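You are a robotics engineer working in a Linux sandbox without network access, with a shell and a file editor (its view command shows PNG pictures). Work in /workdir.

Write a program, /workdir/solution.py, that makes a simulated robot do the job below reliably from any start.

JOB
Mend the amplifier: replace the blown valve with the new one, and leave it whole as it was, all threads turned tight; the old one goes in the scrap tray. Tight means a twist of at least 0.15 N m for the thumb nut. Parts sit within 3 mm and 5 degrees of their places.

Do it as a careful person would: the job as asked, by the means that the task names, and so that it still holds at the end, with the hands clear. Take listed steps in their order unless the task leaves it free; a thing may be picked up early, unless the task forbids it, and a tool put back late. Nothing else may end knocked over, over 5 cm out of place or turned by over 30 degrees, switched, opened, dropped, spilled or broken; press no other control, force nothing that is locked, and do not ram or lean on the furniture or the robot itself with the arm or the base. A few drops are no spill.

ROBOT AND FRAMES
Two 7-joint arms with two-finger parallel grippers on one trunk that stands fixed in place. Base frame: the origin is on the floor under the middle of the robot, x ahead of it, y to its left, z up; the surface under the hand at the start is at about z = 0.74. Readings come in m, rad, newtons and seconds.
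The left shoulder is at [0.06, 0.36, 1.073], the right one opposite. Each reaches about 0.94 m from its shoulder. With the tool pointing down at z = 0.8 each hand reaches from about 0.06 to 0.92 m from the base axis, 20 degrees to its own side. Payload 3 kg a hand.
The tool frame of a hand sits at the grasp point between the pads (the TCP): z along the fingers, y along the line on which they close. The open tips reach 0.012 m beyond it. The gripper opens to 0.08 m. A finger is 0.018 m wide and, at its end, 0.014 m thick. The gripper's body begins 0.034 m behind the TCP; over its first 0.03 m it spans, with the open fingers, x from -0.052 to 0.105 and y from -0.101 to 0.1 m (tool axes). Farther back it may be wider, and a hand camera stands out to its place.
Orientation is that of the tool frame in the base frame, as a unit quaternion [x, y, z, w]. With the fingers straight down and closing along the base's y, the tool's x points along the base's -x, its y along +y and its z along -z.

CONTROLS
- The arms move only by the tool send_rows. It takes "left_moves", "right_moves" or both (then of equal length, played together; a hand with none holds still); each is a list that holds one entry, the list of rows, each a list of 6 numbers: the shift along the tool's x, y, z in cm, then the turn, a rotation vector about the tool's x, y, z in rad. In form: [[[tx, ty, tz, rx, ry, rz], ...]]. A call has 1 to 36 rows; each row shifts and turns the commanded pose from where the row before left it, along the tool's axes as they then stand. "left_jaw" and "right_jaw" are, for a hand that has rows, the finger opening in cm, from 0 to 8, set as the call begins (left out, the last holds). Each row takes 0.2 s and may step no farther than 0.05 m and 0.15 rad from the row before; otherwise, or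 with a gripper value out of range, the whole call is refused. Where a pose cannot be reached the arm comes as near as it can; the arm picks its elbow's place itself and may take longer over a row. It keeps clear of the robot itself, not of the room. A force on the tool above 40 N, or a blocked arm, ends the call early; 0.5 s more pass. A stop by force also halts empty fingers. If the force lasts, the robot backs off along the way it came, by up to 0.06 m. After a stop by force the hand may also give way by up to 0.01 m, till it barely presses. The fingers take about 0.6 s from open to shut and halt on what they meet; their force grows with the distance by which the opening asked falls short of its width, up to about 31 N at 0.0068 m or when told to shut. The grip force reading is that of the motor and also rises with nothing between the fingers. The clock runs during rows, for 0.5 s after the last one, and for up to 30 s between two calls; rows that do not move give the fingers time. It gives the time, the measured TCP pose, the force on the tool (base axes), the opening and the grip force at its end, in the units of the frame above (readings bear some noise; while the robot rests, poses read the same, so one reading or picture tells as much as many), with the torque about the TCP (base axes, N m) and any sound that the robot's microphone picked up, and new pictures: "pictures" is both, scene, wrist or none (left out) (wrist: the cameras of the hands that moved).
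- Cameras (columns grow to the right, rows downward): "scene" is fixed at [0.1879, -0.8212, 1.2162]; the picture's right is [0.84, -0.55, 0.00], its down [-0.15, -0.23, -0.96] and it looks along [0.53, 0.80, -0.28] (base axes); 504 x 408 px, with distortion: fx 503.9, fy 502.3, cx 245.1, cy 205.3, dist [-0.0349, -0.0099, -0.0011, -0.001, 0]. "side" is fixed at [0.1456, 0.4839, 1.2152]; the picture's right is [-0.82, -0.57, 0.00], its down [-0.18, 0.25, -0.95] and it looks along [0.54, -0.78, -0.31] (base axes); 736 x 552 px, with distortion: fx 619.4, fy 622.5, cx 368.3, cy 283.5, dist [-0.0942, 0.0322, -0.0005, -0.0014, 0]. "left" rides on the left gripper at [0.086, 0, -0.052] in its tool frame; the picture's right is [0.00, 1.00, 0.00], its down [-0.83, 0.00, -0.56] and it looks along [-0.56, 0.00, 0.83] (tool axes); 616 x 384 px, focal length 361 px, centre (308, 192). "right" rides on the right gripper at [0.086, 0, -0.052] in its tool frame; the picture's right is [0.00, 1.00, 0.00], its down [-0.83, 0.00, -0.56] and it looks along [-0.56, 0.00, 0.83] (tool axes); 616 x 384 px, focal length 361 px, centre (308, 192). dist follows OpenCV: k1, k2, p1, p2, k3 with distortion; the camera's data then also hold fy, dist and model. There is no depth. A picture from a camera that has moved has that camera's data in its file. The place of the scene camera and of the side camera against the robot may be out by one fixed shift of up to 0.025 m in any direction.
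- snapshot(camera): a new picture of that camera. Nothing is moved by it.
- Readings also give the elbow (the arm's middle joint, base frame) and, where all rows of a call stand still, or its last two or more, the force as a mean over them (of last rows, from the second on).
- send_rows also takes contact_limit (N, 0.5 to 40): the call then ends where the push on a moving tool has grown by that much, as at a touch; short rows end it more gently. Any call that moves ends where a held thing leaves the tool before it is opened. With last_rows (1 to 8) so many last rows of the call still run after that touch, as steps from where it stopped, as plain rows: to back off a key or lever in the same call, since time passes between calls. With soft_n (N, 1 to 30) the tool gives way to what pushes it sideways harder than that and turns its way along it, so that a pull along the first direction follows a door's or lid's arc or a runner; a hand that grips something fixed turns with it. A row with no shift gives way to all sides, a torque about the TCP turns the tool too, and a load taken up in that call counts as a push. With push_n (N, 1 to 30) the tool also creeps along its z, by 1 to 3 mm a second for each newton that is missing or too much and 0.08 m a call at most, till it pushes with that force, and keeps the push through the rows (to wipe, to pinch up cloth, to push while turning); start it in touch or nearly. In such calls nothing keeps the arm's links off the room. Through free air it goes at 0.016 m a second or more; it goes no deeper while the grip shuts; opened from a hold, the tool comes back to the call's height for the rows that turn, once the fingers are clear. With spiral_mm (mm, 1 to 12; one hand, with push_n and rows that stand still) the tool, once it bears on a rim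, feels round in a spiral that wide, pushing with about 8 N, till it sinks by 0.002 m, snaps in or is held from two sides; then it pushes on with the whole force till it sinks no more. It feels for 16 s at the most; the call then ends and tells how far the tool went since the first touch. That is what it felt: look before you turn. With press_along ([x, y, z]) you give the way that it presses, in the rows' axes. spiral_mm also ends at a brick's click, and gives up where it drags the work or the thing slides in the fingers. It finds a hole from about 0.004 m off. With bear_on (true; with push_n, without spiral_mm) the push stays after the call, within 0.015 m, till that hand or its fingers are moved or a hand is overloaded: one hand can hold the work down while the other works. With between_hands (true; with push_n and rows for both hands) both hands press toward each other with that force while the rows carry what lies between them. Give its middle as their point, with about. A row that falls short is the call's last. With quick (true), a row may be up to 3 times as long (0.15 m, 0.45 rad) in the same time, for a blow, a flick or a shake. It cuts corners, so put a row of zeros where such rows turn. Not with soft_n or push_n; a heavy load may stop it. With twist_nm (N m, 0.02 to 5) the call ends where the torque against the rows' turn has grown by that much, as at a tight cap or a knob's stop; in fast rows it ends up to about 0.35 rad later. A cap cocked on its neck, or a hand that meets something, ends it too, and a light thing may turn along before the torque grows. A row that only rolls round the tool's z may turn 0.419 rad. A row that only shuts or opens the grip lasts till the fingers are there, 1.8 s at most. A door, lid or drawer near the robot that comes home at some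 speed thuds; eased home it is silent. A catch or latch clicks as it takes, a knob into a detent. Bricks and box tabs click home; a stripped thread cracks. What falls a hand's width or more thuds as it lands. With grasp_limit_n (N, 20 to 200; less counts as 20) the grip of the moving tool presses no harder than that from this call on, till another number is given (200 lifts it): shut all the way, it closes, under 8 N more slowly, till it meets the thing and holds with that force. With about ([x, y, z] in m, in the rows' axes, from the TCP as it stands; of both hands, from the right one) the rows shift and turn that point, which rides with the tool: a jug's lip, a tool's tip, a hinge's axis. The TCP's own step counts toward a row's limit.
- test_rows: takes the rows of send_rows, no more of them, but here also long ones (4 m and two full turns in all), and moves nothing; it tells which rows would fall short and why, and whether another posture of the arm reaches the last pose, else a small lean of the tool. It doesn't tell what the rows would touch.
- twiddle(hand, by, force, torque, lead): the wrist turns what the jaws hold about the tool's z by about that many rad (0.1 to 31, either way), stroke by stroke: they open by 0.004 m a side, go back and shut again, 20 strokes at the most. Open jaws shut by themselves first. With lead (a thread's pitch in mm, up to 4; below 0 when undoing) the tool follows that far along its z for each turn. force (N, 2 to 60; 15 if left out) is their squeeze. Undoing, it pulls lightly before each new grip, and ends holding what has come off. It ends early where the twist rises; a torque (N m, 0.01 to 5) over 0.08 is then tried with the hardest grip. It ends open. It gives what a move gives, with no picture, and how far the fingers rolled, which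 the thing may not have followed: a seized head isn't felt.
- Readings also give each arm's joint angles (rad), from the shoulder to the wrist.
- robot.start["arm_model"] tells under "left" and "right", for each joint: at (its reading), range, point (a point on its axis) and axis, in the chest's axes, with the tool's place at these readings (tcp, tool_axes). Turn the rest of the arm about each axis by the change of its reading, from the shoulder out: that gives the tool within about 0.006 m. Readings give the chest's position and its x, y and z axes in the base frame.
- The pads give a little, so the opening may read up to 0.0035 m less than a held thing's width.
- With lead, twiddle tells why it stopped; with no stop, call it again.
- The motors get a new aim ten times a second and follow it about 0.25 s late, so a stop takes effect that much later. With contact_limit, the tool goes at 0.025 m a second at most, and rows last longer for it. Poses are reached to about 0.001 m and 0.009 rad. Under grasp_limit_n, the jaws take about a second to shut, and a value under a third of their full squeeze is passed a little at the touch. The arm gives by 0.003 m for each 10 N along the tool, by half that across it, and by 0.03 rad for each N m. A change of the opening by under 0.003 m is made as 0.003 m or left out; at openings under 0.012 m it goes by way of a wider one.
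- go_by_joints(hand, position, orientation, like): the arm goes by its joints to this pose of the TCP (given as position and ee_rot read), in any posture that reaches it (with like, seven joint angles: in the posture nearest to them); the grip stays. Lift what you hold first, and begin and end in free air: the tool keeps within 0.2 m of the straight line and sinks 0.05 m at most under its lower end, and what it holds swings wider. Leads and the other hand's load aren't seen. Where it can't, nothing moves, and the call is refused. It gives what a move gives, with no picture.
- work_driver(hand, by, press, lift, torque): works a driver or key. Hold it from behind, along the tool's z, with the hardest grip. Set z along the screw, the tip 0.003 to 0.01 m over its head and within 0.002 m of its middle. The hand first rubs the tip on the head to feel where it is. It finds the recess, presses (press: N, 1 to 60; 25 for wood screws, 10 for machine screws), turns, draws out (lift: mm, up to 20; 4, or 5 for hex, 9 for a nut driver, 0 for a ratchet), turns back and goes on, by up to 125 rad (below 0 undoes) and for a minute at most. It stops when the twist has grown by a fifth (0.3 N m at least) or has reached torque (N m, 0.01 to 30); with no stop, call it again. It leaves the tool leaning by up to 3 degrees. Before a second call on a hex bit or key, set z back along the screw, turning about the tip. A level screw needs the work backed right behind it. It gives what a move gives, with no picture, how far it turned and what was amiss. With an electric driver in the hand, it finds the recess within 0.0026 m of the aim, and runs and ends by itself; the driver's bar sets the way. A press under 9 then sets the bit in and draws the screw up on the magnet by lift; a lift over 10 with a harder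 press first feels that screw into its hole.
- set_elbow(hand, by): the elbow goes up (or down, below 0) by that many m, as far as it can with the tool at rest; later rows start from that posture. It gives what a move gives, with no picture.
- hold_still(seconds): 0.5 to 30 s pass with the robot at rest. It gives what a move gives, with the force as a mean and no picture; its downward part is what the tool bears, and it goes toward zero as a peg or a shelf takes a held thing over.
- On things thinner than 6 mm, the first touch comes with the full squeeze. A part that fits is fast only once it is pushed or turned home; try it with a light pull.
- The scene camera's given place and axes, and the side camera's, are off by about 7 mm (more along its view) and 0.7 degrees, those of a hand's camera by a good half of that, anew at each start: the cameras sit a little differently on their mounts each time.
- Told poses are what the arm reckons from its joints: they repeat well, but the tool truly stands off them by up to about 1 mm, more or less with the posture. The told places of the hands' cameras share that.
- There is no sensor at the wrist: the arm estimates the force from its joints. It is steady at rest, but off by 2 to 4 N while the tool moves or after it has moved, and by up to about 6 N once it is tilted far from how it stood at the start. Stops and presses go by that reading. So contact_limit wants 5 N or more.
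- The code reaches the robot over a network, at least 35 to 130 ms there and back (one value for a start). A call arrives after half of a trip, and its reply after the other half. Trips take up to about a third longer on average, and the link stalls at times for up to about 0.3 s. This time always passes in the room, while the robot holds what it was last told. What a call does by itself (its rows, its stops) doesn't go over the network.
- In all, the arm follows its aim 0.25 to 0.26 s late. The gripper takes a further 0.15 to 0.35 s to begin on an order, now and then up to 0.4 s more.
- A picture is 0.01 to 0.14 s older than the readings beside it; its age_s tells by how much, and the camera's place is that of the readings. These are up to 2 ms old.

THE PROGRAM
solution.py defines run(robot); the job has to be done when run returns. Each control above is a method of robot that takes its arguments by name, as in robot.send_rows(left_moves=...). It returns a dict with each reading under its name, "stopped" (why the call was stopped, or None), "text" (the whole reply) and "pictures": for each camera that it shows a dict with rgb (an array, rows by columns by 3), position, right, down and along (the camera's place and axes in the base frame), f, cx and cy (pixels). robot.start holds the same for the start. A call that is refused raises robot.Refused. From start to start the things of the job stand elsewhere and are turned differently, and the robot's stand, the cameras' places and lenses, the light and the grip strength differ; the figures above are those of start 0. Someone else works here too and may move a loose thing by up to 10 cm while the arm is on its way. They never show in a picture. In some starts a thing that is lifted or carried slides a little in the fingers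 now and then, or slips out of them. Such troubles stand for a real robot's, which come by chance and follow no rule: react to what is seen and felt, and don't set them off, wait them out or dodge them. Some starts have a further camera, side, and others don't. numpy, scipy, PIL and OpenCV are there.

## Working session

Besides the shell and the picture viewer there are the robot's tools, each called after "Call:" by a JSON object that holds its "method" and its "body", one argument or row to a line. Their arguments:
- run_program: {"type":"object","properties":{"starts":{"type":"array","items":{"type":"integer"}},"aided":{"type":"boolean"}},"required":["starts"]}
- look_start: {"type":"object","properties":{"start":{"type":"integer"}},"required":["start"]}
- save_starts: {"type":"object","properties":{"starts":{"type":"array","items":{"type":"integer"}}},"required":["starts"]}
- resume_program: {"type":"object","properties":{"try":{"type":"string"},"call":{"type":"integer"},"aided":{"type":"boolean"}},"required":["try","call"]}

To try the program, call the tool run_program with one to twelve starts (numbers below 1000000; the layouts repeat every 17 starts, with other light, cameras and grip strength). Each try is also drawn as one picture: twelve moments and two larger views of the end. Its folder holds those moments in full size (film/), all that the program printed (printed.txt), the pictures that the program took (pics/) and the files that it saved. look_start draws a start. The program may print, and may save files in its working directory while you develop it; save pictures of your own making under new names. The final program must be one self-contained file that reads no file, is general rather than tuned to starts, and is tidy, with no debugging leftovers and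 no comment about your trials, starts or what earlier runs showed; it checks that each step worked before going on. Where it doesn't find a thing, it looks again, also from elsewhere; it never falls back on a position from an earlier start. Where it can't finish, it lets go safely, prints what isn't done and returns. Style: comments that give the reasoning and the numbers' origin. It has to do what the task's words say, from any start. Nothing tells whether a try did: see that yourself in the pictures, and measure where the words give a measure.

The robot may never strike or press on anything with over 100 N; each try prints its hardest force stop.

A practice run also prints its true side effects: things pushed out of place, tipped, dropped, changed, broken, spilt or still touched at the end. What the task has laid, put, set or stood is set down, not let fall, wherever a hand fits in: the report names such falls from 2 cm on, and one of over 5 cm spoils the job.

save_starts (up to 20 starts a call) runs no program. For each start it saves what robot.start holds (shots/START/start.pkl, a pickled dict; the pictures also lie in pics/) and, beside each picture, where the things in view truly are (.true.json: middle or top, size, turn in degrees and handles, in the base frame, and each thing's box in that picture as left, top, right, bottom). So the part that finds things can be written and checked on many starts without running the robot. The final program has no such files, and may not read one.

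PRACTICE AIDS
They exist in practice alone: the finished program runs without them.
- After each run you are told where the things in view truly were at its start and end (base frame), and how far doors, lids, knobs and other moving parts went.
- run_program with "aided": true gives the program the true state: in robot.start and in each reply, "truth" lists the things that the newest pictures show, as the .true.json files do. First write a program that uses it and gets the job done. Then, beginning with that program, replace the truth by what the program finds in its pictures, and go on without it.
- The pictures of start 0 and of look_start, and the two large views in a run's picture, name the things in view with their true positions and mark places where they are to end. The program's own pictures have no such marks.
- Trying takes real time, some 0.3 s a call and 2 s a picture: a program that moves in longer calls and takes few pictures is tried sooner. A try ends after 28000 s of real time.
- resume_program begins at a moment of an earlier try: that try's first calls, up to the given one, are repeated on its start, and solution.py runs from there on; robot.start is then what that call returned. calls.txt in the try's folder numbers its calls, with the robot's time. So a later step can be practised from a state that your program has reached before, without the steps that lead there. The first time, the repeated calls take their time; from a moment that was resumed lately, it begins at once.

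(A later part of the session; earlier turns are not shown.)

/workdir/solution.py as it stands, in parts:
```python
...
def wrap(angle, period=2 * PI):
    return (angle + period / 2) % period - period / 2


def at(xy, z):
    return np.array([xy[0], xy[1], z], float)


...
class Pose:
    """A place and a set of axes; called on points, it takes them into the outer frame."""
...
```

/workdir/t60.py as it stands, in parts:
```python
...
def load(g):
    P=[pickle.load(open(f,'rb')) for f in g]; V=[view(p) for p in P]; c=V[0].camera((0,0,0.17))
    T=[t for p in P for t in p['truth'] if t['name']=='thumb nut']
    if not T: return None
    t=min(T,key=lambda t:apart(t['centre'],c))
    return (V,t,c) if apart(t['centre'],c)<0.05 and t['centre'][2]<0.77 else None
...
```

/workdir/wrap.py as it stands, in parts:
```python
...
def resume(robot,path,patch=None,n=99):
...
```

```bash
cd /workdir && sed -n 1230,1600p main.py
```

```text
                floor = floors[abs(floors - pose.p[2]).argmin()]
                period = part.face.period if part.face else 0
                part.pose = Pose(at(pose.p, floor if abs(floor - pose.p[2]) < 0.003 else max(pose.p[2], BENCH)),
                                 rz(was.yaw + (wrap(pose.yaw - was.yaw, period) if period else 0)))
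                if part is self.retainer and abs(pose.R[2, 1]) > 0.1:
                    self.drag_clear(hand, part, self.obstacles(part))
                    raise Trouble(f"the {part.name} lay aslant")
                # A nut that has dropped over its stud may have caught the thread.
                part.seated = part in self.nuts and np.linalg.norm(self.amp(part.seat(THREAD * UP)) - pose.p) < 0.004
                part.lost, part.risen = False, THREAD
                return
        raise Trouble(f"the {part.name} fell and is not to be found")

    def inspect_nut(self, hand, part, flat, rolled):
        """Gives the pose of a nut that lies flat, or None; one that stands on its rim, or aslant, is laid down.

        From afar all of these, and one that lies boss up, pass for an upright one at another height.
        """
        if not flat and not rolled:
            return None
        place = flat.p if flat else at(rolled.p, BENCH)
        views = self.three_views(hand, place, 0.17)
        near = self.triangulate(views, part, place, 0.012, place[2] + 0.004 * np.arange(-1, 2))
        for rolled in search_rolled(views, place, 0.015)[:1]:
            if not near or rolled.support > near.support:
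                part.pose = rolled.level(BENCH)
                self.tip_over(hand, part, at(rolled.p, BENCH + HEAD), rolled.R @ (0, 0.025, 0))
        if near and near.tilt > 0.25:  # it can rest on the edges of its head and its boss, at 37 degrees
            part.pose, downhill = Pose(near.p), at(near.R[:, 2], 0) / math.sin(near.tilt)
            self.tip_over(hand, part, max(near(NUT.points), key=lambda p: p[2]), 0.025 * downhill)
        return near or flat

    def right_retainer(self, hand, pose):
        """If it stands on its edge, or leans on something, lay it down."""
        if not pose:
            return
        part, (foot, crest) = self.retainer, sorted(pose([(-0.017, 0, 0.004), (0.017, 0, 0.004)]), key=lambda p: p[2])
        part.pose = Pose(at(crest, max(foot[2] - 0.004, BENCH)), rz(pose.yaw))
        self.tip_over(hand, part, crest, part.pose.R @ (0.03, 0, 0))

    def tip_over(self, hand, part, crest, way):
        """Wipe the crest of a part that stands on edge this way, or the other if that has more of the room it needs."""
        points = self.obstacles(part)
        beside = KDTree(points[points[:, 2] > part.pose.p[2] + 0.002, :2])
        ways = sorted((way, -way), key=lambda w: -min(beside.query((part.pose(part.solid) + w)[:, :2])[0].min(), 0.02))
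        # A nut is so thick that flat tips may just slide it along.
        if not self.drag(hand, part, crest, ways, points, edgewise=part in self.nuts):
            raise Trouble(f"the {part.name} stands on its edge where the fingers do not get at it")
        raise Trouble(f"the {part.name} stood on its edge")

    def right_cage(self, pose):
        """If it lies on its side, take it by the ends of its handle, turn it upright, and stand it on the bench."""
        if not pose:
            return
        part = self.cage
        hand, grip, righting = self.come_over_toppled(pose)
        part.pose, part.held = pose, grip.inv()
        for goal in ((pose @ grip).ahead(-0.02), pose @ grip):
            if hand.send(hand.line(hand.aim, goal, 0.01), contact_limit=8)["stopped"]:
                raise Trouble(f"something is in the way to the handle of the {part.name}")
        if abs(hand.grip(0) - HANDLE_LENGTH) > 0.005:
            raise Trouble(f"the handle of the {part.name} is not between the fingers")
        hand.load = part
        try:
            hand.move(hand.aim.level(TURNING_HEIGHT), 0.015)
            for goal in righting:
                hand.move(goal, 0.025)
            hand.move(self.over_free_bench(hand, part))
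        finally:  # this grip is of no use for anything else, so the cage goes down wherever it is by now
            if hand.load:
                hand.lower(hand.aim.level(BENCH + grip.p[2]), 0.02, step=0.008, limit=8)
                hand.load, part.pose = None, hand.pose @ part.held
                hand.grip(0.08)
                hand.move(hand.aim.ahead(-0.05), 0.015)
        raise Trouble(f"the {part.name} lay on its side")

    def over_free_bench(self, hand, part):
        """The nearest pose at the hand's height from which it can lower its load onto bare bench."""
        points, held = np.vstack([self.obstacles(part), self.clutter]), hand.aim @ part.held
        places = [Pose((self.X[i, j], self.Y[i, j], BENCH), rz(yaw)) for yaw in held.yaw + np.arange(-2, 3) * PI / 6
                  for i, j in 4 * np.argwhere(least_under(self.room(points), part.solid, yaw)[::4, ::4] > 0.01)]
        places = sorted((place for place in places if NEAR < hand.distance(place.p) < REACH),
                        key=lambda place: apart(place.p, held.p) + 0.1 * abs(wrap(place.yaw - held.yaw)))
        for goal in (place @ part.held.inv() for place in places[:150]):
            above = goal.level(hand.aim.p[2])
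            rows = hand.line(hand.aim, above, 0.045) + hand.line(above, goal, 0.045)
            if hand.clearance(goal, 0.08, points) > 0.005 and hand.in_reach(rows):
                return above
        raise Trouble(f"the {hand.name} hand reaches no free place for the {part.name}")

    def come_over_toppled(self, pose):
        """Bring a hand over the toppled cage; gives that hand, its grip, and the poses that turn the cage upright."""
        handle = pose(ENDWISE[0].p)
        points = np.vstack([self.obstacles(self.cage), block(0.4, 0.4, 0) + at(handle, BENCH)])
        for hand in sorted(self.hands, key=lambda hand: hand.distance(handle)):
            grips = [g for g in ENDWISE if (pose @ g).R[2, 2] < 0 and hand.clearance(pose @ g, 0.08, points) > 0.005]
            for grip in sorted(grips, key=lambda g: hand.clearance(pose @ g, 0.08, self.clutter) < 0.005):
                start = (pose @ grip).level(TURNING_HEIGHT).ahead(-0.02)
                self.use(hand).rise(TURNING_HEIGHT)
                righting = hand.swing(start) and self.plan_righting(hand, pose, grip)
                if righting:
                    hand.move(start, jaw=0.08, exact=True)
                    return hand, grip, righting
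        raise Trouble("the cage lies on its side, and no hand gets at its handle")

    def plan_righting(self, hand, pose, grip):
        """Where in the air the wrist can follow the turn: right there, or else drawn in or swung round a little."""
        above = (pose @ grip).level(TURNING_HEIGHT)
        for swing, inward in itertools.product((0, 0.8, -0.8), (0, 0.1, -0.1, 0.2, 0.3)):
            lying = above.shifted(rz(hand.bearing(above.p)) @ (-inward, 0, 0)).turned(swing)
            way = hand.aim, pose @ grip, above, lying, Pose(lying.p, rz(pose.yaw + swing) @ grip.R)
            rows = [row for a, b in zip(way, way[1:]) for row in hand.line(a, b, 0.1)]
            if (not inward or self.inland[self.cells(lying.p[None])] > 0.04) and hand.in_reach(rows):
                return way[-2:]
        return None

    # -- taking and putting

    def hand_for(self, part, goal):
        """The hand that holds a part, or else the one that best reaches it and its goal."""
        if self.active.load:
            return self.active
        if part.lost:
            self.find_fallen(self.use(self.nearest(part.pose.p, goal.p)), part)
        hand = self.nearest(part.pose.p, goal.p)
        if part.spot and not part.seated and not hand.reaches(part.pose.p):  # the other hand is to pass it on
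            hand = next((other for other in self.hands if other.reaches(part.pose.p)), hand)
        return self.use(hand)

    def take(self, part, goal):
        """Get a part into a hand, from wherever it is by now; gives that hand."""
        hand = self.hand_for(part, goal)
        if hand.load:
            return hand
        if not part.seated:
            self.fetch(hand, part, goal)
            if part.face is UPTURNED:
                self.turn_over(hand, part)
                raise Trouble(f"the {part.name} lay upside down")
            if part.spot and hand is not self.nearest(goal.p) and not (hand.amp and hand.reaches(goal.p)):
                part.spot = self.free_spot(part, hand)
                self.set_down(hand, part)
                raise Trouble(f"the {part.name} had to be passed on to the other hand")
        elif part in self.nuts:
            self.unscrew(hand, part)
        else:
            self.take_off_seat(hand, part)
        return hand

    def fetch(self, hand, part, goal):
        """Pick up a loose part, in a grip that also suits its goal."""
        for _ in range(4):
            self.locate(hand, part, (part.pose @ self.choose_grip(hand, part, part.pose)).yaw)
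            if part is self.spare:
                self.read_mark(hand, part)
            grip = self.choose_grip(hand, part, part.pose, part.pose.turned(PI / 2) if part in self.nuts else goal)
            if self.make_room(hand, part, part.pose @ grip):
                continue
            self.hover(hand, part, grip)
            found = self.sight(hand.look(), part, 0.012)
            if found:  # or else it has been moved meanwhile
                part.pose = found
                if self.close_on(hand, part, grip) and (part not in self.nuts or self.grip_across(hand, part, grip)):
                    return self.lift(hand, part)
        part.lost = True
        raise Trouble(f"could not pick up the {part.name}")

    def make_room(self, hand, part, grip):
        """Drag a flat part away from what keeps the gripper off it; tells whether it did.

        The clutter's height is not known, and it may be flat or a shadow. So it is taken for ever lower,
        and at last the hand goes down there by feel.
        """
        for height in (CAGE_TOP, 0.08, 0.04, 0):
            points = np.vstack([self.obstacles(part), self.clutter[self.clutter[:, 2] < BENCH + height]])
            room = self.grip_room(hand, grip, part, points)
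            if room > 0.006:  # things are known to about 4 mm
                return False
            if part.top < 0.02 and self.drag_clear(hand, part, points):
                return True
        if room <= 0:
            self.felt.clear()  # most of those places are free, so they must not bar the way for good
            raise Trouble(f"there is no room for the gripper at the {part.name}")
        return False

    def drag_clear(self, hand, part, points):
        """Drag a flat part by the shortest free way to where it can be gripped; tells whether there is one."""
        start = part.pose
        heights = points[:, 2] - start.p[2]
        beside = KDTree(points[(heights > 0.002) & (heights < part.top + 0.005), :2])
        spine = start(np.outer(np.linspace(-1, 1, 9), (0, part.face.radius - part.width / 2, 0)))[:, :2]

        def suits(way):
            gaps = [beside.query(spine + step)[0].min() - part.width / 2 for step in np.linspace(0, way[:2], 9)]
            end = start.shifted(way)
            if min(gaps) < min(gaps[0] - 0.001, 0.004) or self.inland[self.cells(end.p[None])] < 0.04:
                return False  # it would run into something, or come near the bench's edge
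            return hand.reaches(end.p) and any(self.grip_room(hand, end @ g, part, points) > 0.012 for g in part.grips)

        ways = (rz(k * PI / 12) @ (length, 0, 0) for length in (0.045, 0.07, 0.1, 0.15) for k in range(24))
        return self.drag(hand, part, start(part.top * UP), filter(suits, ways), points)

    @staticmethod
    def drag(hand, part, top, ways, points, edgewise=False):
        """Wipe a part along, by the first of the ways that is free for the shut fingers on this point of its top.

        Their rubber holds it better than the bench does. Edgewise, they lean if they can, and their
        lower edge lies across the way.
        """
        points = points[(points[:, 2] > part.pose.p[2] + 0.002) & (np.hypot(*(points - top).T[:2]) < 0.4)]
        # A hand that leans away from a tall thing presses with its tips' lower edge; the leans end
        # where the camera (-0.5) or the plug (0.7) is 1 cm over the bench.
        presses = [tool(top, yaw, lean) @ Pose((0.009 * np.sign(lean) + x, 0, -0.012))
                   for lean in (0, -0.25, 0.35, -0.5, 0.7) for x in (0, -0.005, 0.005)
                   for yaw in hand.easy_yaw(top) + np.array(sorted(range(-10, 11), key=abs)) * PI / 12]
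        presses = [press for press in presses if hand.clearance(press, 0, points) > 0.002]
        if edgewise:
            presses.sort(key=lambda p: p.tilt < 0.2 or abs(p.R[:, 1] @ ways[0]) > 0.5 * np.linalg.norm(ways[0]))
        for way, press in ((way, press) for way in ways for press in presses):
            if all(hand.clearance(press.shifted(share * way), 0, points) > 0.002 for share in (1, 0.75, 0.5, 0.25)):
                hand.travel(press.raised(0.04), jaw=0, exact=True)
                if hand.lower(press, 0.004, limit=7) < 0.012:  # a sloping top is met early
                    rows = [[0] * 6] * 6 + hand.line(hand.aim, hand.aim.shifted(way), 0.006)  # the push builds up first
                    hand.send(rows, push_n=7, press_along=(-UP @ hand.aim.R).tolist())
                    part.pose = part.pose.shifted(way)
                hand.move(hand.aim.raised(0.05), 0.015)
                return True
        return False

    def grip_across(self, hand, part, grip):
        """Take the nut anew from the side: the pads centre it to 0.3 mm, a picture along them only to 1.5 mm."""
        grip = grip.turned(PI / 2)
        if self.grip_room(hand, part.pose @ grip, part, self.obstacles(part)) < 0.004:
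            return True
        self.release(hand, part, part.pose)
        self.hover(hand, part, grip)
        return self.close_on(hand, part, grip)

    def turn_over(self, giver, part):
        """Right a nut that is held boss up: the other hand takes it from its far side and stands it on the bench.

        The hands meet level and crosswise, midway between the shoulders, over the amplifier's
        front, and so high that the wrists (0.11 m thick) clear all that stands there.
        """
        taker = next(hand for hand in self.hands if hand is not giver)
        part.spot = self.free_spot(part, taker)
        meeting = np.array([self.amp.p[0] - 0.15, 0, BENCH + 0.35])
        starts = {hand: tool(meeting + [0, 0.22 * hand.side, 0], yaw) for hand, yaw in zip(self.hands, (0, PI / 2))}
        level = {hand: Pose(meeting, turn([-hand.side * PI / 2, 0, 0]) @ starts[hand].R) for hand in self.hands}
        self.carry(giver, starts[giver])
        taker.travel(starts[taker], jaw=part.jaw)
        try:
            for hand in (giver, taker):
                hand.move(level[hand].ahead(-0.06 * (hand is taker)), exact=True)
            self.check_hold(giver, part)
            grip = Pose((giver.pose @ part.held).p, level[taker].R)
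            taker.move(grip.ahead(-0.03), 0.01, exact=True)
            taker.send(taker.line(taker.aim, grip, 0.004), contact_limit=8)
            if abs(taker.grip(0) - part.width) > 0.003:
                taker.grip(part.jaw)
                raise Trouble(f"the other hand did not get hold of the {part.name}")
            giver.load, self.active, part.face = None, taker, NUT
            giver.grip(part.jaw)
            self.note_hold(taker, part, taker.pose @ part.grips[0].inv())
        finally:
            for hand in sorted(self.hands, key=lambda hand: bool(hand.load)):
                hand.move(hand.aim.ahead(-0.06), 0.015)
                hand.move(starts[hand])
        self.set_down(self.use(taker), part)

    def take_off_seat(self, hand, part):
        part.pose = Pose(hand.amp(part.seat.p), part.pose.R)
        grip = self.choose_grip(hand, part, part.pose)
        self.hover(hand, part, grip)
        if not self.close_on(hand, part, grip):
            raise Trouble(f"could not take hold of the {part.name}")
        self.lift(hand, part)

    @staticmethod
    def hover(hand, part, grip):
        hand.travel(part.pose @ grip.level(part.top + 0.04), jaw=part.jaw)

    def close_on(self, hand, part, grip):
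        """From just above the part: go down, shut the fingers, and tell whether they hold it."""
        grip = part.pose @ grip
        hand.move(grip.level(hand.aim.p[2]), jaw=part.jaw, exact=True)
        high = hand.lower(grip, step=0.008, limit=8)
        if high < 0.003 and abs(hand.grip(0) - part.width) < 0.003:
            # The pads have drawn it to their middle.
            part.pose = Pose(hand.pose(hand.pose.inv()(part.pose.p) * [1, 0, 1]), part.pose.R)
            return True
        if high > part.top:  # something unknown is under an end of the gripper, so it is to come another way
            self.felt.append(hand.pose([(0, 0.09, -0.034), (0, -0.09, -0.034), (0.09, 0, -0.034)]))
        hand.grip(part.jaw)
        hand.move(hand.aim.raised(0.05), 0.015)
        return False

    def note_hold(self, hand, part, pose):
        """Look how a part that has just been gripped, at about this pose, sits in the fingers."""
        view = hand.look()
        # One picture cannot tell a shift along the pads from one in height: a nut's height is the less sure.
        play = (0, 0, 0.002, 0, 0, 0) if part in self.nuts else (0.003, 0.001, 0, 0, 0, 0.02)
        part.held = hand.pose.inv() @ fit([view], part.edges, hand.pose, play, hand.pose.inv() @ pose, (12, 6, 3, 2))
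        part.first_held, part.first_seen = part.held, self.seen_in_hand(view, hand, part)
        hand.load, part.pose, part.seated = part, None, False

    def lift(self, hand, part):
        """Raise the gripped part: slowly while it is on a stud or in a hole."""
        stood, seated, z = part.pose, part.seated, hand.pose.p[2]
        self.felt.clear()
        self.note_hold(hand, part, stood)
        hand.send(hand.line(hand.aim, hand.aim.raised(0.014), 0.002))
        if hand.pose.p[2] - z < 0.008:
            hand.send(hand.line(hand.aim, hand.aim.level(z), 0.002))
            self.release(hand, part, stood, seated)
            raise Trouble(f"the {part.name} does not come up")
        hand.move(hand.aim.level(z + part.clear), 0.015)

    @staticmethod
    def seen_in_hand(view, hand, part, slides=(0,)):
        """A part that hangs from the pads can only slide down; of fits that are about as good, the nearest counts."""
        play = 0.0002, 0.0005, 0.004, 0.01, 0.01, 0.01
        fits = [fit([view], part.edges, hand.pose.ahead(z), play, part.held, (6, 3, 2)) for z in slides]
        best = max(fits, key=lambda pose: pose.support - 10 * np.linalg.norm(pose.p - hand.pose(part.held.p)))
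        pose = hand.pose.inv() @ best
        pose.support = best.support
        return pose

    def check_hold(self, hand, part):
        """Look how the part sits by now, and tell whether that is plain; the model's own errors cancel out."""
        seen = self.seen_in_hand(hand.look(past_load=False), hand, part, 0.002 * np.arange(-1, 9))
        part.held = seen @ part.first_seen.inv() @ part.first_held
        return seen.support > 0.5 * part.first_seen.support

    @staticmethod
    def release(hand, part, pose, seated=False):
        hand.load, part.pose, part.seated = None, pose, seated
        hand.grip(part.jaw)
        hand.move(hand.aim.raised(0.045), 0.015)

    def put_aside(self, part):
        self.set_down(self.take(part, part.spot), part)

    def set_down(self, hand, part):
        """Stand the held part on its spot, and see that it stands there."""
        try:
            grip = part.spot @ self.choose_grip(hand, part, part.spot)
            spot = part.spot.turned(grip.yaw - (part.spot @ part.held.inv()).yaw)
            self.carry(hand, (spot @ part.held.inv()).raised(0.03))
            self.check_hold(hand, part)
            goal = spot @ part.held.inv()
            if hand.lower(goal.raised(0.018), step=0.008, limit=10) > 0.005 or hand.lower(goal, 0.008) > 0.01:
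                raise Trouble(f"something lies where the {part.name} was to wait")
        except Trouble:  # the next attempt is made elsewhere
            self.bare &= self.distances(part.spot.p[None]) > 0.04
            part.spot = self.free_spot(part, hand)
            raise
        self.release(hand, part, spot)
        if not self.sight(hand.look(), part, 0.012):
            self.locate(hand, part, goal.yaw)

    def bring_over_seat(self, hand, part, height):
        """Hold the part this high over its seat; gives the tool's pose with the part seated."""
        seat = hand.amp @ part.seat
        if part in self.nuts:
            seat = seat.turned(hand.easy_yaw(seat.p) - (seat @ part.held.inv()).yaw)
        self.carry(hand, (seat @ part.held.inv()).raised(max(height + 0.01, part.clear)))
        self.check_hold(hand, part)
        goal = seat @ part.held.inv()
        if part.clear > height + 0.02:
            hand.move(goal.raised(part.clear))
```

```bash
cd /workdir && sed -n 1600,1939p main.py
```

```text
            hand.move(goal.raised(part.clear))
            if hand.lower(goal.raised(height + 0.004), step=0.01, limit=8) > 0.01:
                raise Trouble(f"the {part.name} meets something on its way down")
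            self.check_hold(hand, part)
            goal = seat @ part.held.inv()
        hand.move(goal.raised(height), 0.01, exact=True)
        return goal

    def put_back(self, part):
        """The retainer or the cage, over its studs and down to its seat."""
        hand = self.take(part, self.amp @ part.seat)
        for _ in range(2):
            goal = self.bring_over_seat(hand, part, 0.014)
            high = hand.lower(goal, 0.005)
            if high > 0.003:  # it rests on the tip of a stud
                hand.push(6, spiral_mm=3)
                high = hand.lower(Pose(at(hand.aim.p, goal.p[2]), hand.aim.R), 0.005)
            if abs(high) < 0.003:  # a part that gets lower has not met its seat
                return self.release(hand, part, hand.amp @ part.seat, seated=True)
            hand.move(hand.aim.raised(0.015), 0.005)
        raise Trouble(f"the {part.name} does not go down onto its seat")

    # -- threads

    def straddle(self, hand, part):
        """Bring the open fingers round a nut on its stud."""
        part.pose = (hand.amp @ part.seat).raised(part.risen)
        for swing in (0, 1.2, -1.2):
            grip = tool(part.pose(NUT.height * UP), hand.easy_yaw(part.pose.p) + swing)
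            hand.travel(grip.raised(0.045), jaw=part.jaw, exact=True)
            view = hand.look()
            if self.sight(view, part, 0.01) or nut_is_there(view, part.pose):
                break
        else:
            part.lost = part.risen >= THREAD  # if it only rested there, it may have fallen off
            raise Trouble(f"the {part.name} is not on its stud")
        if hand.lower(grip, step=0.008, limit=8) > 0.003:
            raise Trouble(f"the fingers do not get round the {part.name}")

    @staticmethod
    def regrip(hand, part, way):
        """Open, wind the wrist back for a stroke that does up (way 1) or undoes (-1), and shut."""
        hand.grip(part.jaw)
        top = hand.amp(part.seat.p) + (part.risen + NUT.height) * UP
        hand.send(hand.line(hand.aim, tool(top, hand.aim.yaw), 0.005), free=True)
        # The left arm's last joint counts the other way round.
        wind = -hand.side * (WRIST_MIDDLE - hand.read("joint angles")[6]) - way * STROKE / 2
        hand.send(hand.rolls(wind) or [[0] * 6], free=True)
        if abs(hand.grip(0) - part.width) > 0.003:
            raise Trouble(f"the {part.name} is not between the fingers")

    @staticmethod
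    def stroke(hand, part, way):
        """Turn the gripped nut and follow it along its thread."""
        risen = np.clip(part.risen - way * STROKE / (2 * PI) * PITCH, 0, THREAD + 0.0005)
        half = hand.rolls(way * STROKE / 2)
        if hand.send(half + [[0, 0, 100 * (part.risen - risen), 0, 0, 0]] + half)["stopped"]:
            raise Trouble(f"the hand met something while it turned the {part.name}")
        part.risen = risen

    @staticmethod
    def comes_away(hand):
        """Pull by 3 mm, which is 10 N on a thing that is fast."""
        z = hand.pose.p[2]
        hand.shift(0.003)
        if hand.pose.p[2] - z < 0.0013:
            hand.shift(-0.003)
            return False
        hand.shift(0.002)
        if hand.pose.p[2] - z > 0.003:
            return True
        hand.shift(-0.005)
        return False

    def unscrew(self, hand, part):
        self.straddle(hand, part)
        for _ in range(16):  # twice what the thread takes
            self.regrip(hand, part, -1)
            self.stroke(hand, part, -1)
            if part.risen > 0.7 * THREAD and self.comes_away(hand):
                part.pose, part.seated = Pose(at(part.pose.p, hand.pose.p[2] - NUT.height)), False
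                return self.lift(hand, part)
        raise Trouble(f"the {part.name} does not come off")

    def put_on_stud(self, hand, part):
        """Bring the nut down over its stud's plain tip, till it rests on the thread."""
        rest = (hand.amp @ part.seat).raised(THREAD)
        for _ in range(2):
            goal = self.bring_over_seat(hand, part, 0.014).raised(THREAD)
            high = hand.lower(goal, 0.005, step=0.001)
            if high > 0.002:  # it stands on the stud's tip
                hand.push(6, spiral_mm=3)
                high = hand.pose.p[2] - goal.p[2]
            if abs(high) < 0.002:  # or else it has met nothing, and is beside the stud
                break
            hand.move(hand.aim.raised(0.012), 0.005)
        else:
            raise Trouble(f"the {part.name} does not go onto its stud")
        if not self.check_hold(hand, part) or abs(hand.pose(part.held.p)[2] - rest.p[2]) > 0.002:
            raise Trouble(f"the stud has pushed the {part.name} aside")
        hand.load, part.pose, part.seated, part.risen = None, rest, True, THREAD

    def start_thread(self, hand, part):
        """Turn the nut till a pull does not lift it."""
        for _ in range(4):
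            self.regrip(hand, part, 1)
            hand.shift(-0.0015)  # some 5 N, to make the thread catch
            self.stroke(hand, part, 1)
            hand.shift(0.0015)
            if not self.comes_away(hand):
                return
            hand.shift(-0.005)
            part.risen = THREAD
        part.seated = False  # it is to be taken up and put on anew
        raise Trouble(f"the thread of the {part.name} does not catch")

    def do_up(self, part):
        seat = self.amp @ part.seat
        hand = self.hand_for(part, seat)
        if part.seated:
            self.straddle(hand, part)
        else:
            self.put_on_stud(self.take(part, seat), part)
        if part.risen >= THREAD:
            self.start_thread(hand, part)
        # Pads that slide on a seated nut can jolt the hand, so the long strokes end just short of the seat.
        for _ in range(math.floor(part.risen / PITCH * 2 * PI / STROKE)):
            self.regrip(hand, part, 1)
            self.stroke(hand, part, 1)
        for _ in range(8):  # enough for the whole thread
            hand.grip(part.jaw)
            hand.move(tool(hand.amp(part.seat(NUT.height * UP)), hand.easy_yaw(seat.p)))
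            reply = hand.call("twiddle", hand=hand.name, by=STROKE, force=30, torque=0.16, lead=1000 * PITCH)
            hand.aim = hand.pose
            if "twist" in (reply["stopped"] or ""):
                break
        else:
            self.doubts.append(f"tighten the {part.name} (it was not felt to get tight)")
        # The wrist feels a twist only to about 0.1 N m. In the hardest grip the pads slide over the
        # knurls at 0.25 N m or more, so a last stroke leaves the seated nut tight and cannot strip it.
        self.regrip(hand, part, 1)
        self.stroke(hand, part, 1)
        self.release(hand, part, seat, seated=True)

    # -- valves

    def pick_blown(self):
        """The leaflet says that the valve with the white top is the blown one."""
        hand = self.use(self.nearest(self.amp.p))
        stands = (0, 0.2), (0.5, 0.2), (-0.5, 0.2)
        for view in self.views(hand, hand.amp((0, 0, VALVE_SEAT + DOME[2])), hand.amp.yaw, stands):
            light = [dome_light(view, hand.amp @ part.seat) for part in (self.old, self.good)]
            if max(light) > 1.6 * min(light):
                if light[1] > light[0]:
                    self.old.seat, self.good.seat = self.good.seat, self.old.seat
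                self.old.pose, self.good.pose = hand.amp @ self.old.seat, hand.amp @ self.good.seat
                self.spare.seat = self.old.seat
                return
        raise Trouble("neither valve has a whiter top than the other")

    def laying_poses(self, hand, part):
        """Tool poses that have a valve aslant with its foot on the tray's floor, the best first.

        The gripper is too thick to lay it flat. At 48 degrees it still clears the rim by 6 mm,
        and the valve's middle, 32 mm from its base's edge, is only 18 mm above where it will lie.
        """
        tray, points, lean = self.tray.pose, np.vstack([self.obstacles(self.tray), self.clutter]), math.radians(48)
        middle = tray((0, 0, TRAY_FLOOR + 0.032 * math.cos(lean) + BASE_R * math.sin(lean)))
        outward = hand.bearing(tray.p)
        poses = []
        for swing in np.radians(np.arange(0, 360, 15)):
            way = tray.yaw + swing
            pose = tool((0, 0, 0), way + PI, lean)
            pose.p = middle + rz(way) @ [0.012, 0, 0] - pose(part.held((0, 0, 0.046)))  # it settles backward
            room = min(0.062 - 0.032 * abs(math.cos(swing)), 0.052 - 0.032 * abs(math.sin(swing))) - BASE_R
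            gap = hand.clearance(pose, part.jaw, points)
            if gap > 0.005:
                poses.append((min(gap, 0.025) + room - 0.012 * abs(wrap(way - outward)), pose))
        return [pose for _, pose in sorted(poses, key=lambda x: -x[0])]

    def scrap_old(self):
        if not self.active.load:
            self.locate(self.use(self.nearest(self.tray.pose.p)), self.tray, 0)
        self.lay_in_tray(self.take(self.old, self.tray.pose), self.old)

    def lay_in_tray(self, hand, part):
        self.check_hold(hand, part)
        self.locate(hand, self.tray, hand.easy_yaw(self.tray.pose.p) - 1.5 * hand.side)
        allowed = 0.008
        for pose in self.laying_poses(hand, part):
            upright, above = tool(at(pose.p, BENCH + 0.3), pose.yaw), pose.raised(0.14)
            hand.travel(upright)
            if not hand.in_reach(hand.line(hand.aim, above, 0.045) + hand.line(above, pose, 0.045)):
                continue
            hand.move(above)
            hand.lower(pose.raised(0.09), step=0.01, limit=8)
            there = tray_is_there(hand.look(), self.tray.pose)
            if there:
                hand.lower(pose.raised(0.015), step=0.01, limit=8)
            down = there and hand.lower(pose, 0.01) < allowed
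            if down:
                hand.load = None
                hand.grip(part.jaw)
            hand.move(above, 0.025)
            hand.move(upright)
            if down:
                return
            if not there:
                raise Trouble("the tray has been moved")
            allowed = min(allowed + 0.006, 0.02)
        raise Trouble(f"the {part.name} does not get down to the tray's floor")

    def check_tray(self):
        """A valve that lies in the tray hides over a quarter of its red floor."""
        hand = self.use(self.nearest(self.tray.pose.p))
        self.locate(hand, self.tray, hand.easy_yaw(self.tray.pose.p))
        view = hand.look()
        if view.sample(red(view), view.project(self.tray.pose(block(0.1, 0.08, 0) + TRAY_FLOOR * UP))).mean() > 0.88:
            self.doubts.append("lay the blown valve in the tray (it is not to be seen there)")

    def read_mark(self, hand, part):
        """Give the valve's pose the yaw of its mark, read at last from straight in front of it."""
        base, yaw = part.pose((0, 0, 0.025)), hand.amp.yaw
        for _ in range(3):
            for view in self.views(hand, base, yaw, [(swing, 0.22) for swing in (0, 1.3, -1.3, 2.6, -2.6)]):
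                pose = upright_valve(view, part.pose)
                mark = mark_yaw(view, pose) if pose.support > 0.4 else None
                if mark is not None:
                    break
            else:
                break
            part.pose, yaw = Pose(pose.p, rz(mark)), mark
            if abs(wrap(mark - hand.aim.yaw)) < 0.35:
                return
        raise Trouble(f"the mark of the {part.name} is not to be seen")

    def push_home(self, hand):
        """Push harder step by step till the pins snap in, or at last hold against a pull."""
        if any("snap" in hand.push(force)["text"] for force in (12, 18, 24, 30)):
            hand.push(1, 1.0)
            return True
        reply = hand.send(hand.line(hand.aim, hand.aim.raised(-0.014), 0.002), contact_limit=34)
        hand.push(1, 2.0)
        return "snap" in reply["text"] or not self.comes_away(hand)

    def plug_in(self, hand, part):
        for _ in range(2):
            goal = self.bring_over_seat(hand, part, 0.02)
            high = hand.lower(goal, 0.002)
            if high > 0.005:  # the spigot stands on the socket
                hand.push(8, spiral_mm=4)
                high = hand.pose.p[2] - goal.p[2]
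            if high < 0.005 and self.push_home(hand):
                return self.release(hand, part, hand.amp @ part.seat, seated=True)
            hand.move(hand.aim.level(goal.p[2] + 0.022), 0.004)
        raise Trouble(f"the {part.name} does not go home")

    def fit_spare(self):
        """The key lets the valve in up to 12 degrees askew; 5 are allowed, so over 3 it is set anew."""
        part = self.spare
        for allowed in np.radians([3, 3, 5]):
            if not part.seated or abs(wrap(part.pose.yaw - self.amp.yaw)) > allowed:
                self.plug_in(self.take(part, self.amp @ part.seat), part)
            self.read_mark(self.active, part)
            if abs(wrap(part.pose.yaw - self.amp.yaw)) < allowed:
                return
        raise Trouble(f"the mark of the {part.name} does not face the front")

    # -- all of it

    def steps(self):
        return [("find the parts", self.prepare),
                *((f"take off the {part.name}", functools.partial(self.put_aside, part))
                  for part in (*self.cage_nuts, self.cage, self.retainer_nut, self.retainer)),
                ("tell which valve is blown", self.pick_blown),
                ("lay the blown valve in the tray", self.scrap_old),
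                ("see that it lies there", self.check_tray),
                ("fit the new valve", self.fit_spare),
                ("put the retainer back", functools.partial(self.put_back, self.retainer)),
                ("do up the retainer's nut", functools.partial(self.do_up, self.retainer_nut)),
                ("put the cage back", functools.partial(self.put_back, self.cage)),
                *((f"do up the {part.name}", functools.partial(self.do_up, part)) for part in self.cage_nuts)]

    def back_off(self):
        """Get the working hand out of whatever it was at."""
        hand = self.active
        hand.aim = hand.pose
        if not hand.load:
            hand.grip(min(max(hand.read("opening") + 0.015, 0.04), 0.08))
        hand.send(hand.line(hand.aim, hand.aim.raised(0.05), 0.01), free=True)
        return hand

    def attempt(self, step):
        """A step goes on from the state that it finds, so after a mishap it is just taken up again."""
        mishap = None
        for _ in range(TRIES):
            try:
                if mishap:
                    print(f"Trying again: {mishap}.")
                    hand = self.back_off()
                    if not isinstance(mishap, Slipped):
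                        if hand.load and hand.load.spot:  # a fresh grip may help, and the view is freed
                            self.set_down(hand, hand.load)
                        self.follow_amp(hand)
                return step()
            except self.failures as failure:
                mishap = failure
        raise mishap

    def let_go_safely(self):
        """Put down what is still held: on its spot, or a valve in the tray, where it cannot roll away."""
        hand = self.active
        for _ in range(3):
            with contextlib.suppress(*self.failures):
                if self.back_off().load:
                    (self.set_down if hand.load.spot else self.lay_in_tray)(hand, hand.load)
        if hand.load:  # failing that, on whatever is below, but not in mid-air
            if hand.send(hand.line(hand.aim, hand.aim.level(BENCH), 0.01), contact_limit=8)["stopped"]:
                self.release(hand, hand.load, hand.pose @ hand.load.held)

    def stand_clear(self):
        for hand in self.hands:
            with contextlib.suppress(*self.failures):  # on its way the hand has first gone up
                hand.travel(hand.rest)


def run(robot):
    job = Job(robot)
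    steps = job.steps()
    try:
        while steps:
            job.attempt(steps[0][1])
            del steps[0]
    except job.failures as failure:
        print(f"Stopped: {failure}.")
        with contextlib.suppress(*job.failures):
            job.let_go_safely()
    job.stand_clear()
    undone = "; ".join(job.doubts + [name for name, _ in steps])
    print(f"Not done: {undone}." if undone else "The new valve is in, and the amplifier is closed and tight.")
```

```bash
cd /workdir && ls runs/073_start253 | head -20 && cat runs/073_start253/printed.txt && sed -n 680,712p runs/073_start253/calls.txt && python - <<'E'
import pickle,sys
sys.path.insert(0,'/workdir')
import main, numpy as np
st=pickle.load(open('/workdir/runs/073_start253/state01.st','rb'))
print(st['k'],st['active'])
for p in st['parts']: print({k:(v.p.round(3).tolist(),round(v.yaw,2)) if isinstance(v,main.Pose) else v for k,v in p.items()})
for h in st['hands']: print({k:(v.p.round(3).tolist(),round(v.yaw,2)) if isinstance(v,main.Pose) else v for k,v in h.items()})
E
```

```text
calls.txt
film
film.png
pics
printed.txt
solution.py
state01.st
Trying again: the cage slipped out of the fingers.
Trying again: the cage fell and is not to be found.
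Trying again: the cage fell and is not to be found.
Trying again: the cage fell and is not to be found.
Trying again: the cage is not to be found.
Trying again: the cage lies on its side, and no hand gets at its handle.
Trying again: the cage lies on its side, and no hand gets at its handle.
Stopped: the cage lies on its side, and no hand gets at its handle.
Not done: put the cage back; do up the right cage nut; do up the left cage nut.
680 1024.1 s go_by_joints
681 1025.4 s send_rows
682 1025.5 s snapshot
683 1027.6 s go_by_joints
684 1028.9 s send_rows
685 1031.2 s send_rows
686 1032.0 s send_rows
687 1032.1 s snapshot
688 1033.7 s send_rows
689 1036.2 s send_rows
690 1037.5 s send_rows
691 1037.5 s snapshot
692 1039.8 s send_rows
693 1039.9 s test_rows
694 1042.3 s send_rows
695 1042.3 s test_rows
696 1043.5 s send_rows
697 1044.9 s send_rows
698 1046.7 s send_rows
699 1048.6 s go_by_joints
700 1049.9 s send_rows
701 1050.0 s snapshot
702 1052.4 s go_by_joints
703 1053.2 s send_rows
704 1053.2 s snapshot
705 1057.0 s go_by_joints
706 1057.8 s send_rows
707 1057.9 s snapshot
708 1089.9 s go_by_joints
709 1090.7 s send_rows
710 1091.0 s snapshot
711 1093.6 s go_by_joints
712 1094.3 s send_rows
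1 1
{'pose': ([0.706, -0.046, 0.915], 0.0), 'seat': ([0.0, -0.101, 0.175], -0.0), 'spot': ([0.56, 0.05, 0.74], 0.0), 'seated': True, 'risen': 0.0, 'lost': False}
{'pose': ([0.706, 0.156, 0.915], 0.0), 'seat': ([0.0, 0.101, 0.175], -0.0), 'spot': ([0.71, 0.34, 0.74], 0.0), 'seated': True, 'risen': 0.0, 'lost': False}
{'pose': ([0.706, 0.055, 0.888], 0.0), 'seat': ([0.0, 0.0, 0.148], -0.0), 'spot': ([0.65, 0.34, 0.74], 0.0), 'seated': True, 'risen': 0.0, 'lost': False}
{'pose': ([0.706, 0.055, 0.79], 0.0), 'seat': ([0.0, 0.0, 0.05], -0.0), 'spot': ([0.48, 0.47, 0.74], 0.0), 'seated': True, 'risen': 0.0, 'lost': False}
{'pose': ([0.706, 0.055, 0.88], 0.0), 'seat': ([0.0, 0.0, 0.14], -0.0), 'spot': ([0.77, 0.37, 0.74], 0.79), 'seated': True, 'risen': 0.0, 'lost': False}
{'pose': ([0.706, 0.01, 0.792], 0.0), 'seat': ([0.0, -0.045, 0.052], -0.0), 'spot': None, 'seated': True, 'risen': 0.0, 'lost': False}
{'pose': ([0.706, 0.1, 0.792], 0.0), 'seat': ([0.0, 0.045, 0.052], -0.0), 'spot': None, 'seated': True, 'risen': 0.0, 'lost': False}
{'pose': ([0.578, -0.056, 0.748], 0.05), 'seat': None, 'spot': None, 'seated': False, 'risen': 0.0, 'lost': False}
{'pose': ([0.554, 0.162, 0.74], 0.35), 'seat': None, 'spot': None, 'seated': False, 'risen': 0.0, 'lost': False}
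{'pose': ([0.578, -0.056, 0.74], 0.05), 'seat': None, 'spot': None, 'seated': False, 'risen': 0.0, 'lost': False}
{'mount': array([ 0.00239822, -0.00050791, -0.00137893,  0.00352079, -0.00107632,
        0.00103105]), 'amp': ([0.706, 0.055, 0.74], 0.0), 'panel': ([-0.001, -0.0, 0.0], 0.0)}
{'mount': array([ 0.00091591, -0.0018353 , -0.00877608, -0.00553982, -0.0044698 ,
       -0.00036861]), 'amp': ([0.706, 0.056, 0.74], -0.0), 'panel': ([-0.0, 0.0, 0.0], -0.0)}
```

```bash
cd /workdir && cat replay.py | head -80; cat runs/073_start256/printed.txt
```

```text
"dev: rebuild the state after prepare() from an unaided run's pictures"
import sys,json,glob,pickle,itertools,numpy as np,cv2
import main; from main import *
run=sys.argv[1]
fs=sorted(glob.glob(f'runs/{run}/pics/*.png'),key=lambda f:int(f.split('/')[-1].split('_')[0])); fs=[f for f in fs if not f.split('/')[-1].startswith('000_')]
CAM=Pose(CAMERA,np.array([[0,1,0],[-0.83,0,-0.5577],[-0.5577,0,0.83]]).T)
class R:
    class Refused(Exception): pass
    start={f'{h}_{k}':v for h in('left','right') for k,v in (('position',[0.3,0,1.1]),('ee_rot',[0,1,0,0]),('opening',0.08))}
    n=0
    def snapshot(s,camera):
        f=fs[s.n]; s.n+=1; assert camera in f,(camera,f)
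        p=json.load(open(f[:-4]+'.json')); p['rgb']=cv2.imread(f)[:,:,::-1]
        t=Pose(p['position'],np.array([p[k] for k in('right','down','along')]).T)@CAM.inv()
        off=np.linalg.norm(t.p-s.goal.p)
        if off>0.01: print('differs',f,off)
        return {'pictures':{camera:p},camera+'_position':t.p,camera+'_ee_rot':Rotation.from_matrix(t.R).as_quat()}
r=R()
def travel(s,goal,*a,**k):
    s.aim=goal; s.readings[s.name+'_position']=goal.p; r.goal=goal
Hand.travel=travel
j=Job(r); j.prepare(); print('pictures used',r.n,fs[r.n-1])
C=lambda p:p and Pose(p.p,p.R)
st=dict(hands=[dict(mount=h.mount,amp=C(h.amp),panel=C(h.panel)) for h in j.hands],job=dict(amp=C(j.amp),bare=j.bare,inland=j.inland,clutter=j.clutter),
    parts=[dict(pose=C(p.pose),seat=C(p.seat),spot=C(p.spot),seated=p.seated,risen=p.risen,lost=p.lost) for p in j.parts],active=j.hands.index(j.active),k=1)
pickle.dump(st,open(f'runs/{run}/state01.st','wb'))
for h in j.hands: print(h.name,(h.mount*1e3).round(1),h.amp and h.amp.p)
for p in j.parts: print(p.name,p.pose and p.pose.p.round(3),p.spot and (p.spot.p.round(3),round(p.spot.yaw,2)))
Trying again: the retainer's nut slipped out of the fingers.
Trying again: the retainer's nut slipped out of the fingers.
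Trying again: the retainer's nut slipped out of the fingers.
Trying again: there is no room for the gripper at the retainer.
Trying again: there is no room for the gripper at the retainer.
Trying again: there is no room for the gripper at the retainer.
Trying again: there is no room for the gripper at the retainer.
Trying again: there is no room for the gripper at the retainer.
Trying again: there is no room for the gripper at the retainer.
Trying again: there is no room for the gripper at the retainer.
Stopped: there is no room for the gripper at the retainer.
Not done: put the retainer back; do up the retainer's nut; put the cage back; do up the right cage nut; do up the left cage nut.
```

```bash
cd /workdir && cat > stub_253.py <<'E'
import sys; sys.path.insert(0,'/workdir')
import wrap, main, numpy as np, pickle
def run(robot):
    st=pickle.load(open('/workdir/runs/073_start253/state01.st','rb')); st['k']=12
    pickle.dump(st,open('st.tmp','wb'))
    print(robot.start['left_position'])
    def patch(j):
        j.active=j.hands[0]; p=j.cage; p.seated=False; p.lost=True
        p.pose=main.Pose(main.at(robot.start['left_position'],0.96))
        for n in j.cage_nuts: n.seated=False; n.pose=n.spot
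    wrap.resume(robot,'st.tmp',patch,3)
E
cp stub_253.py solution.py
```

```text
(no output)
```

Call:
{"method": "resume_program", "body": {
  "try": "073_start253",
  "call": 698,
  "aided": true
}}

```text
start 253: the program ran to its end; ended at 3119 s after 1324 calls; force stops 0; side effects: none; picture: runs/074_start253/film.png
truly, at the start (base frame, m): valve retainer middle [0.706, 0.055, 0.884], turned -90.0 degrees; valve cage middle [0.706, 0.055, 0.864], turned -90.0 degrees; valve middle [0.706, 0.1, 0.837], turned -90.0 degrees; valve middle [0.575, -0.054, 0.794], turned -87.0 degrees; thumb nut middle [0.706, 0.055, 0.895], turned -90.0 degrees; thumb nut middle [0.706, 0.156, 0.922], turned -90.0 degrees; thumb nut middle [0.706, -0.046, 0.922], turned -90.0 degrees; blown valve middle [0.706, 0.01, 0.837], turned -90.0 degrees; scrap top [0.553, 0.164, 0.744], turned -70.0 degrees; diffuser block middle [0.591, -0.233, 0.781], turned -96.0 degrees; diffuser block middle [0.667, -0.233, 0.781], turned -91.0 degrees; diffuser block middle [0.743, -0.23, 0.793], turned -95.0 degrees; diffuser block middle [0.588, -0.31, 0.769], turned -87.0 degrees; diffuser block middle [0.819, -0.23, 0.793], turned -92.0 degrees; diffuser block middle [0.515, -0.235, 0.757], turned -90.0 degrees; diffuser block middle [0.515, -0.31, 0.757], turned -84.0 degrees
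truly, at the end (base frame, m): 
[0.4807, 0.471, 1.1507]
Trying again: the right cage nut slipped out of the fingers.
Trying again: the right cage nut slipped out of the fingers.
Trying again: could not pick up the right cage nut.
Trying again: could not pick up the right cage nut.
Trying again: could not pick up the right cage nut.
Trying again: could not pick up the right cage nut.
Trying again: could not pick up the right cage nut.
Trying again: could not pick up the right cage nut.
Trying again: could not pick up the right cage nut.
Trying again: could not pick up the right cage nut.
Trying again: could not pick up the right cage nut.
Stopped: could not pick up the right cage nut.
Not done: do up the right cage nut; do up the left cage nut.
```

```bash
cd /workdir && cp main_073.py solution.py
```

```text
(no output)
```

```bash
cd /workdir && nproc && grep -n "TROUBLE\|FALLEN\|STEP" runs/074_start253/log.txt | cut -c1-200 | head -40; for r in 042 046 056 062 071 072 073; do echo $r $(ls -d runs/${r}_* | wc -l) $(stat -c %y runs/${r}_*/solution.py | sort | head -1 | cut -c12-19) $(stat -c %y runs/${r}_*/film.png | sort | cut -c12-16 | tr '\n' ' '); done
```

```text
2
1:    STEP 12 put the cage back after call 0
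11:    FALLEN cage at [0.5271, 0.5213, 0.8145] yaw 5.2 tilt 0.0 ERR [3.1, -0.7, 0.5] yaw 0.2 truetilt 0
49:    STEP 13 do up the right cage nut after call 46
87:    TROUBLE the right cage nut slipped out of the fingers
117:    FALLEN right cage nut at [0.524, -0.0159, 0.747] yaw 0.0 tilt 0.0 ERR [0.0, 1.1, 0.0] yaw -47.0 truetilt 180
174:    TROUBLE the right cage nut slipped out of the fingers
199:    FALLEN right cage nut at [0.5524, -0.1936, 0.747] yaw 120.1 tilt 0.0
270:    TROUBLE could not pick up the right cage nut
311:    FALLEN right cage nut at [0.5523, -0.1938, 0.747] yaw -0.0 tilt 0.0
379:    TROUBLE could not pick up the right cage nut
420:    FALLEN right cage nut at [0.5524, -0.1937, 0.747] yaw -0.0 tilt 0.0
490:    TROUBLE could not pick up the right cage nut
531:    FALLEN right cage nut at [0.5524, -0.1937, 0.747] yaw -0.0 tilt 0.0
604:    TROUBLE could not pick up the right cage nut
645:    FALLEN right cage nut at [0.5523, -0.1939, 0.747] yaw -0.0 tilt 0.0
718:    TROUBLE could not pick up the right cage nut
759:    FALLEN right cage nut at [0.5524, -0.1936, 0.747] yaw -0.0 tilt 0.0
830:    TROUBLE could not pick up the right cage nut
871:    FALLEN right cage nut at [0.5526, -0.1936, 0.747] yaw -0.0 tilt 0.0
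942:    TROUBLE could not pick up the right cage nut
983:    FALLEN right cage nut at [0.5523, -0.1938, 0.747] yaw -0.0 tilt 0.0
1056:    TROUBLE could not pick up the right cage nut
1097:    FALLEN right cage nut at [0.5521, -0.1939, 0.747] yaw -0.0 tilt 0.0
1167:    TROUBLE could not pick up the right cage nut
1208:    FALLEN right cage nut at [0.5525, -0.1936, 0.747] yaw -0.0 tilt 0.0
1280:    TROUBLE could not pick up the right cage nut
042 12 07:36:17 00:00 00:00 00:00 00:00 00:00 00:00 00:00 00:00 00:00 00:00 00:00 00:00
046 12 10:46:40 00:00 00:00 00:00 00:00 00:00 00:00 00:00 00:00 00:00 00:00 00:00 00:00
056 12 17:08:06 00:00 00:00 00:00 00:00 00:00 00:00 00:00 00:00 00:00 00:00 00:00 00:00
062 12 22:41:29 00:00 00:00 00:00 00:00 00:00 00:00 00:00 00:00 00:00 00:00 00:00 00:00
071 10 00:45:14 00:00 00:00 00:00 00:00 00:00 00:00 00:00 00:00 00:00 00:00
072 8 00:48:58 00:00 00:00 00:00 00:00 00:00 00:00 00:00 00:00
073 12 01:17:23 00:00 00:00 00:00 00:00 00:00 00:00 00:00 00:00 00:00 00:00 00:00 00:00
```

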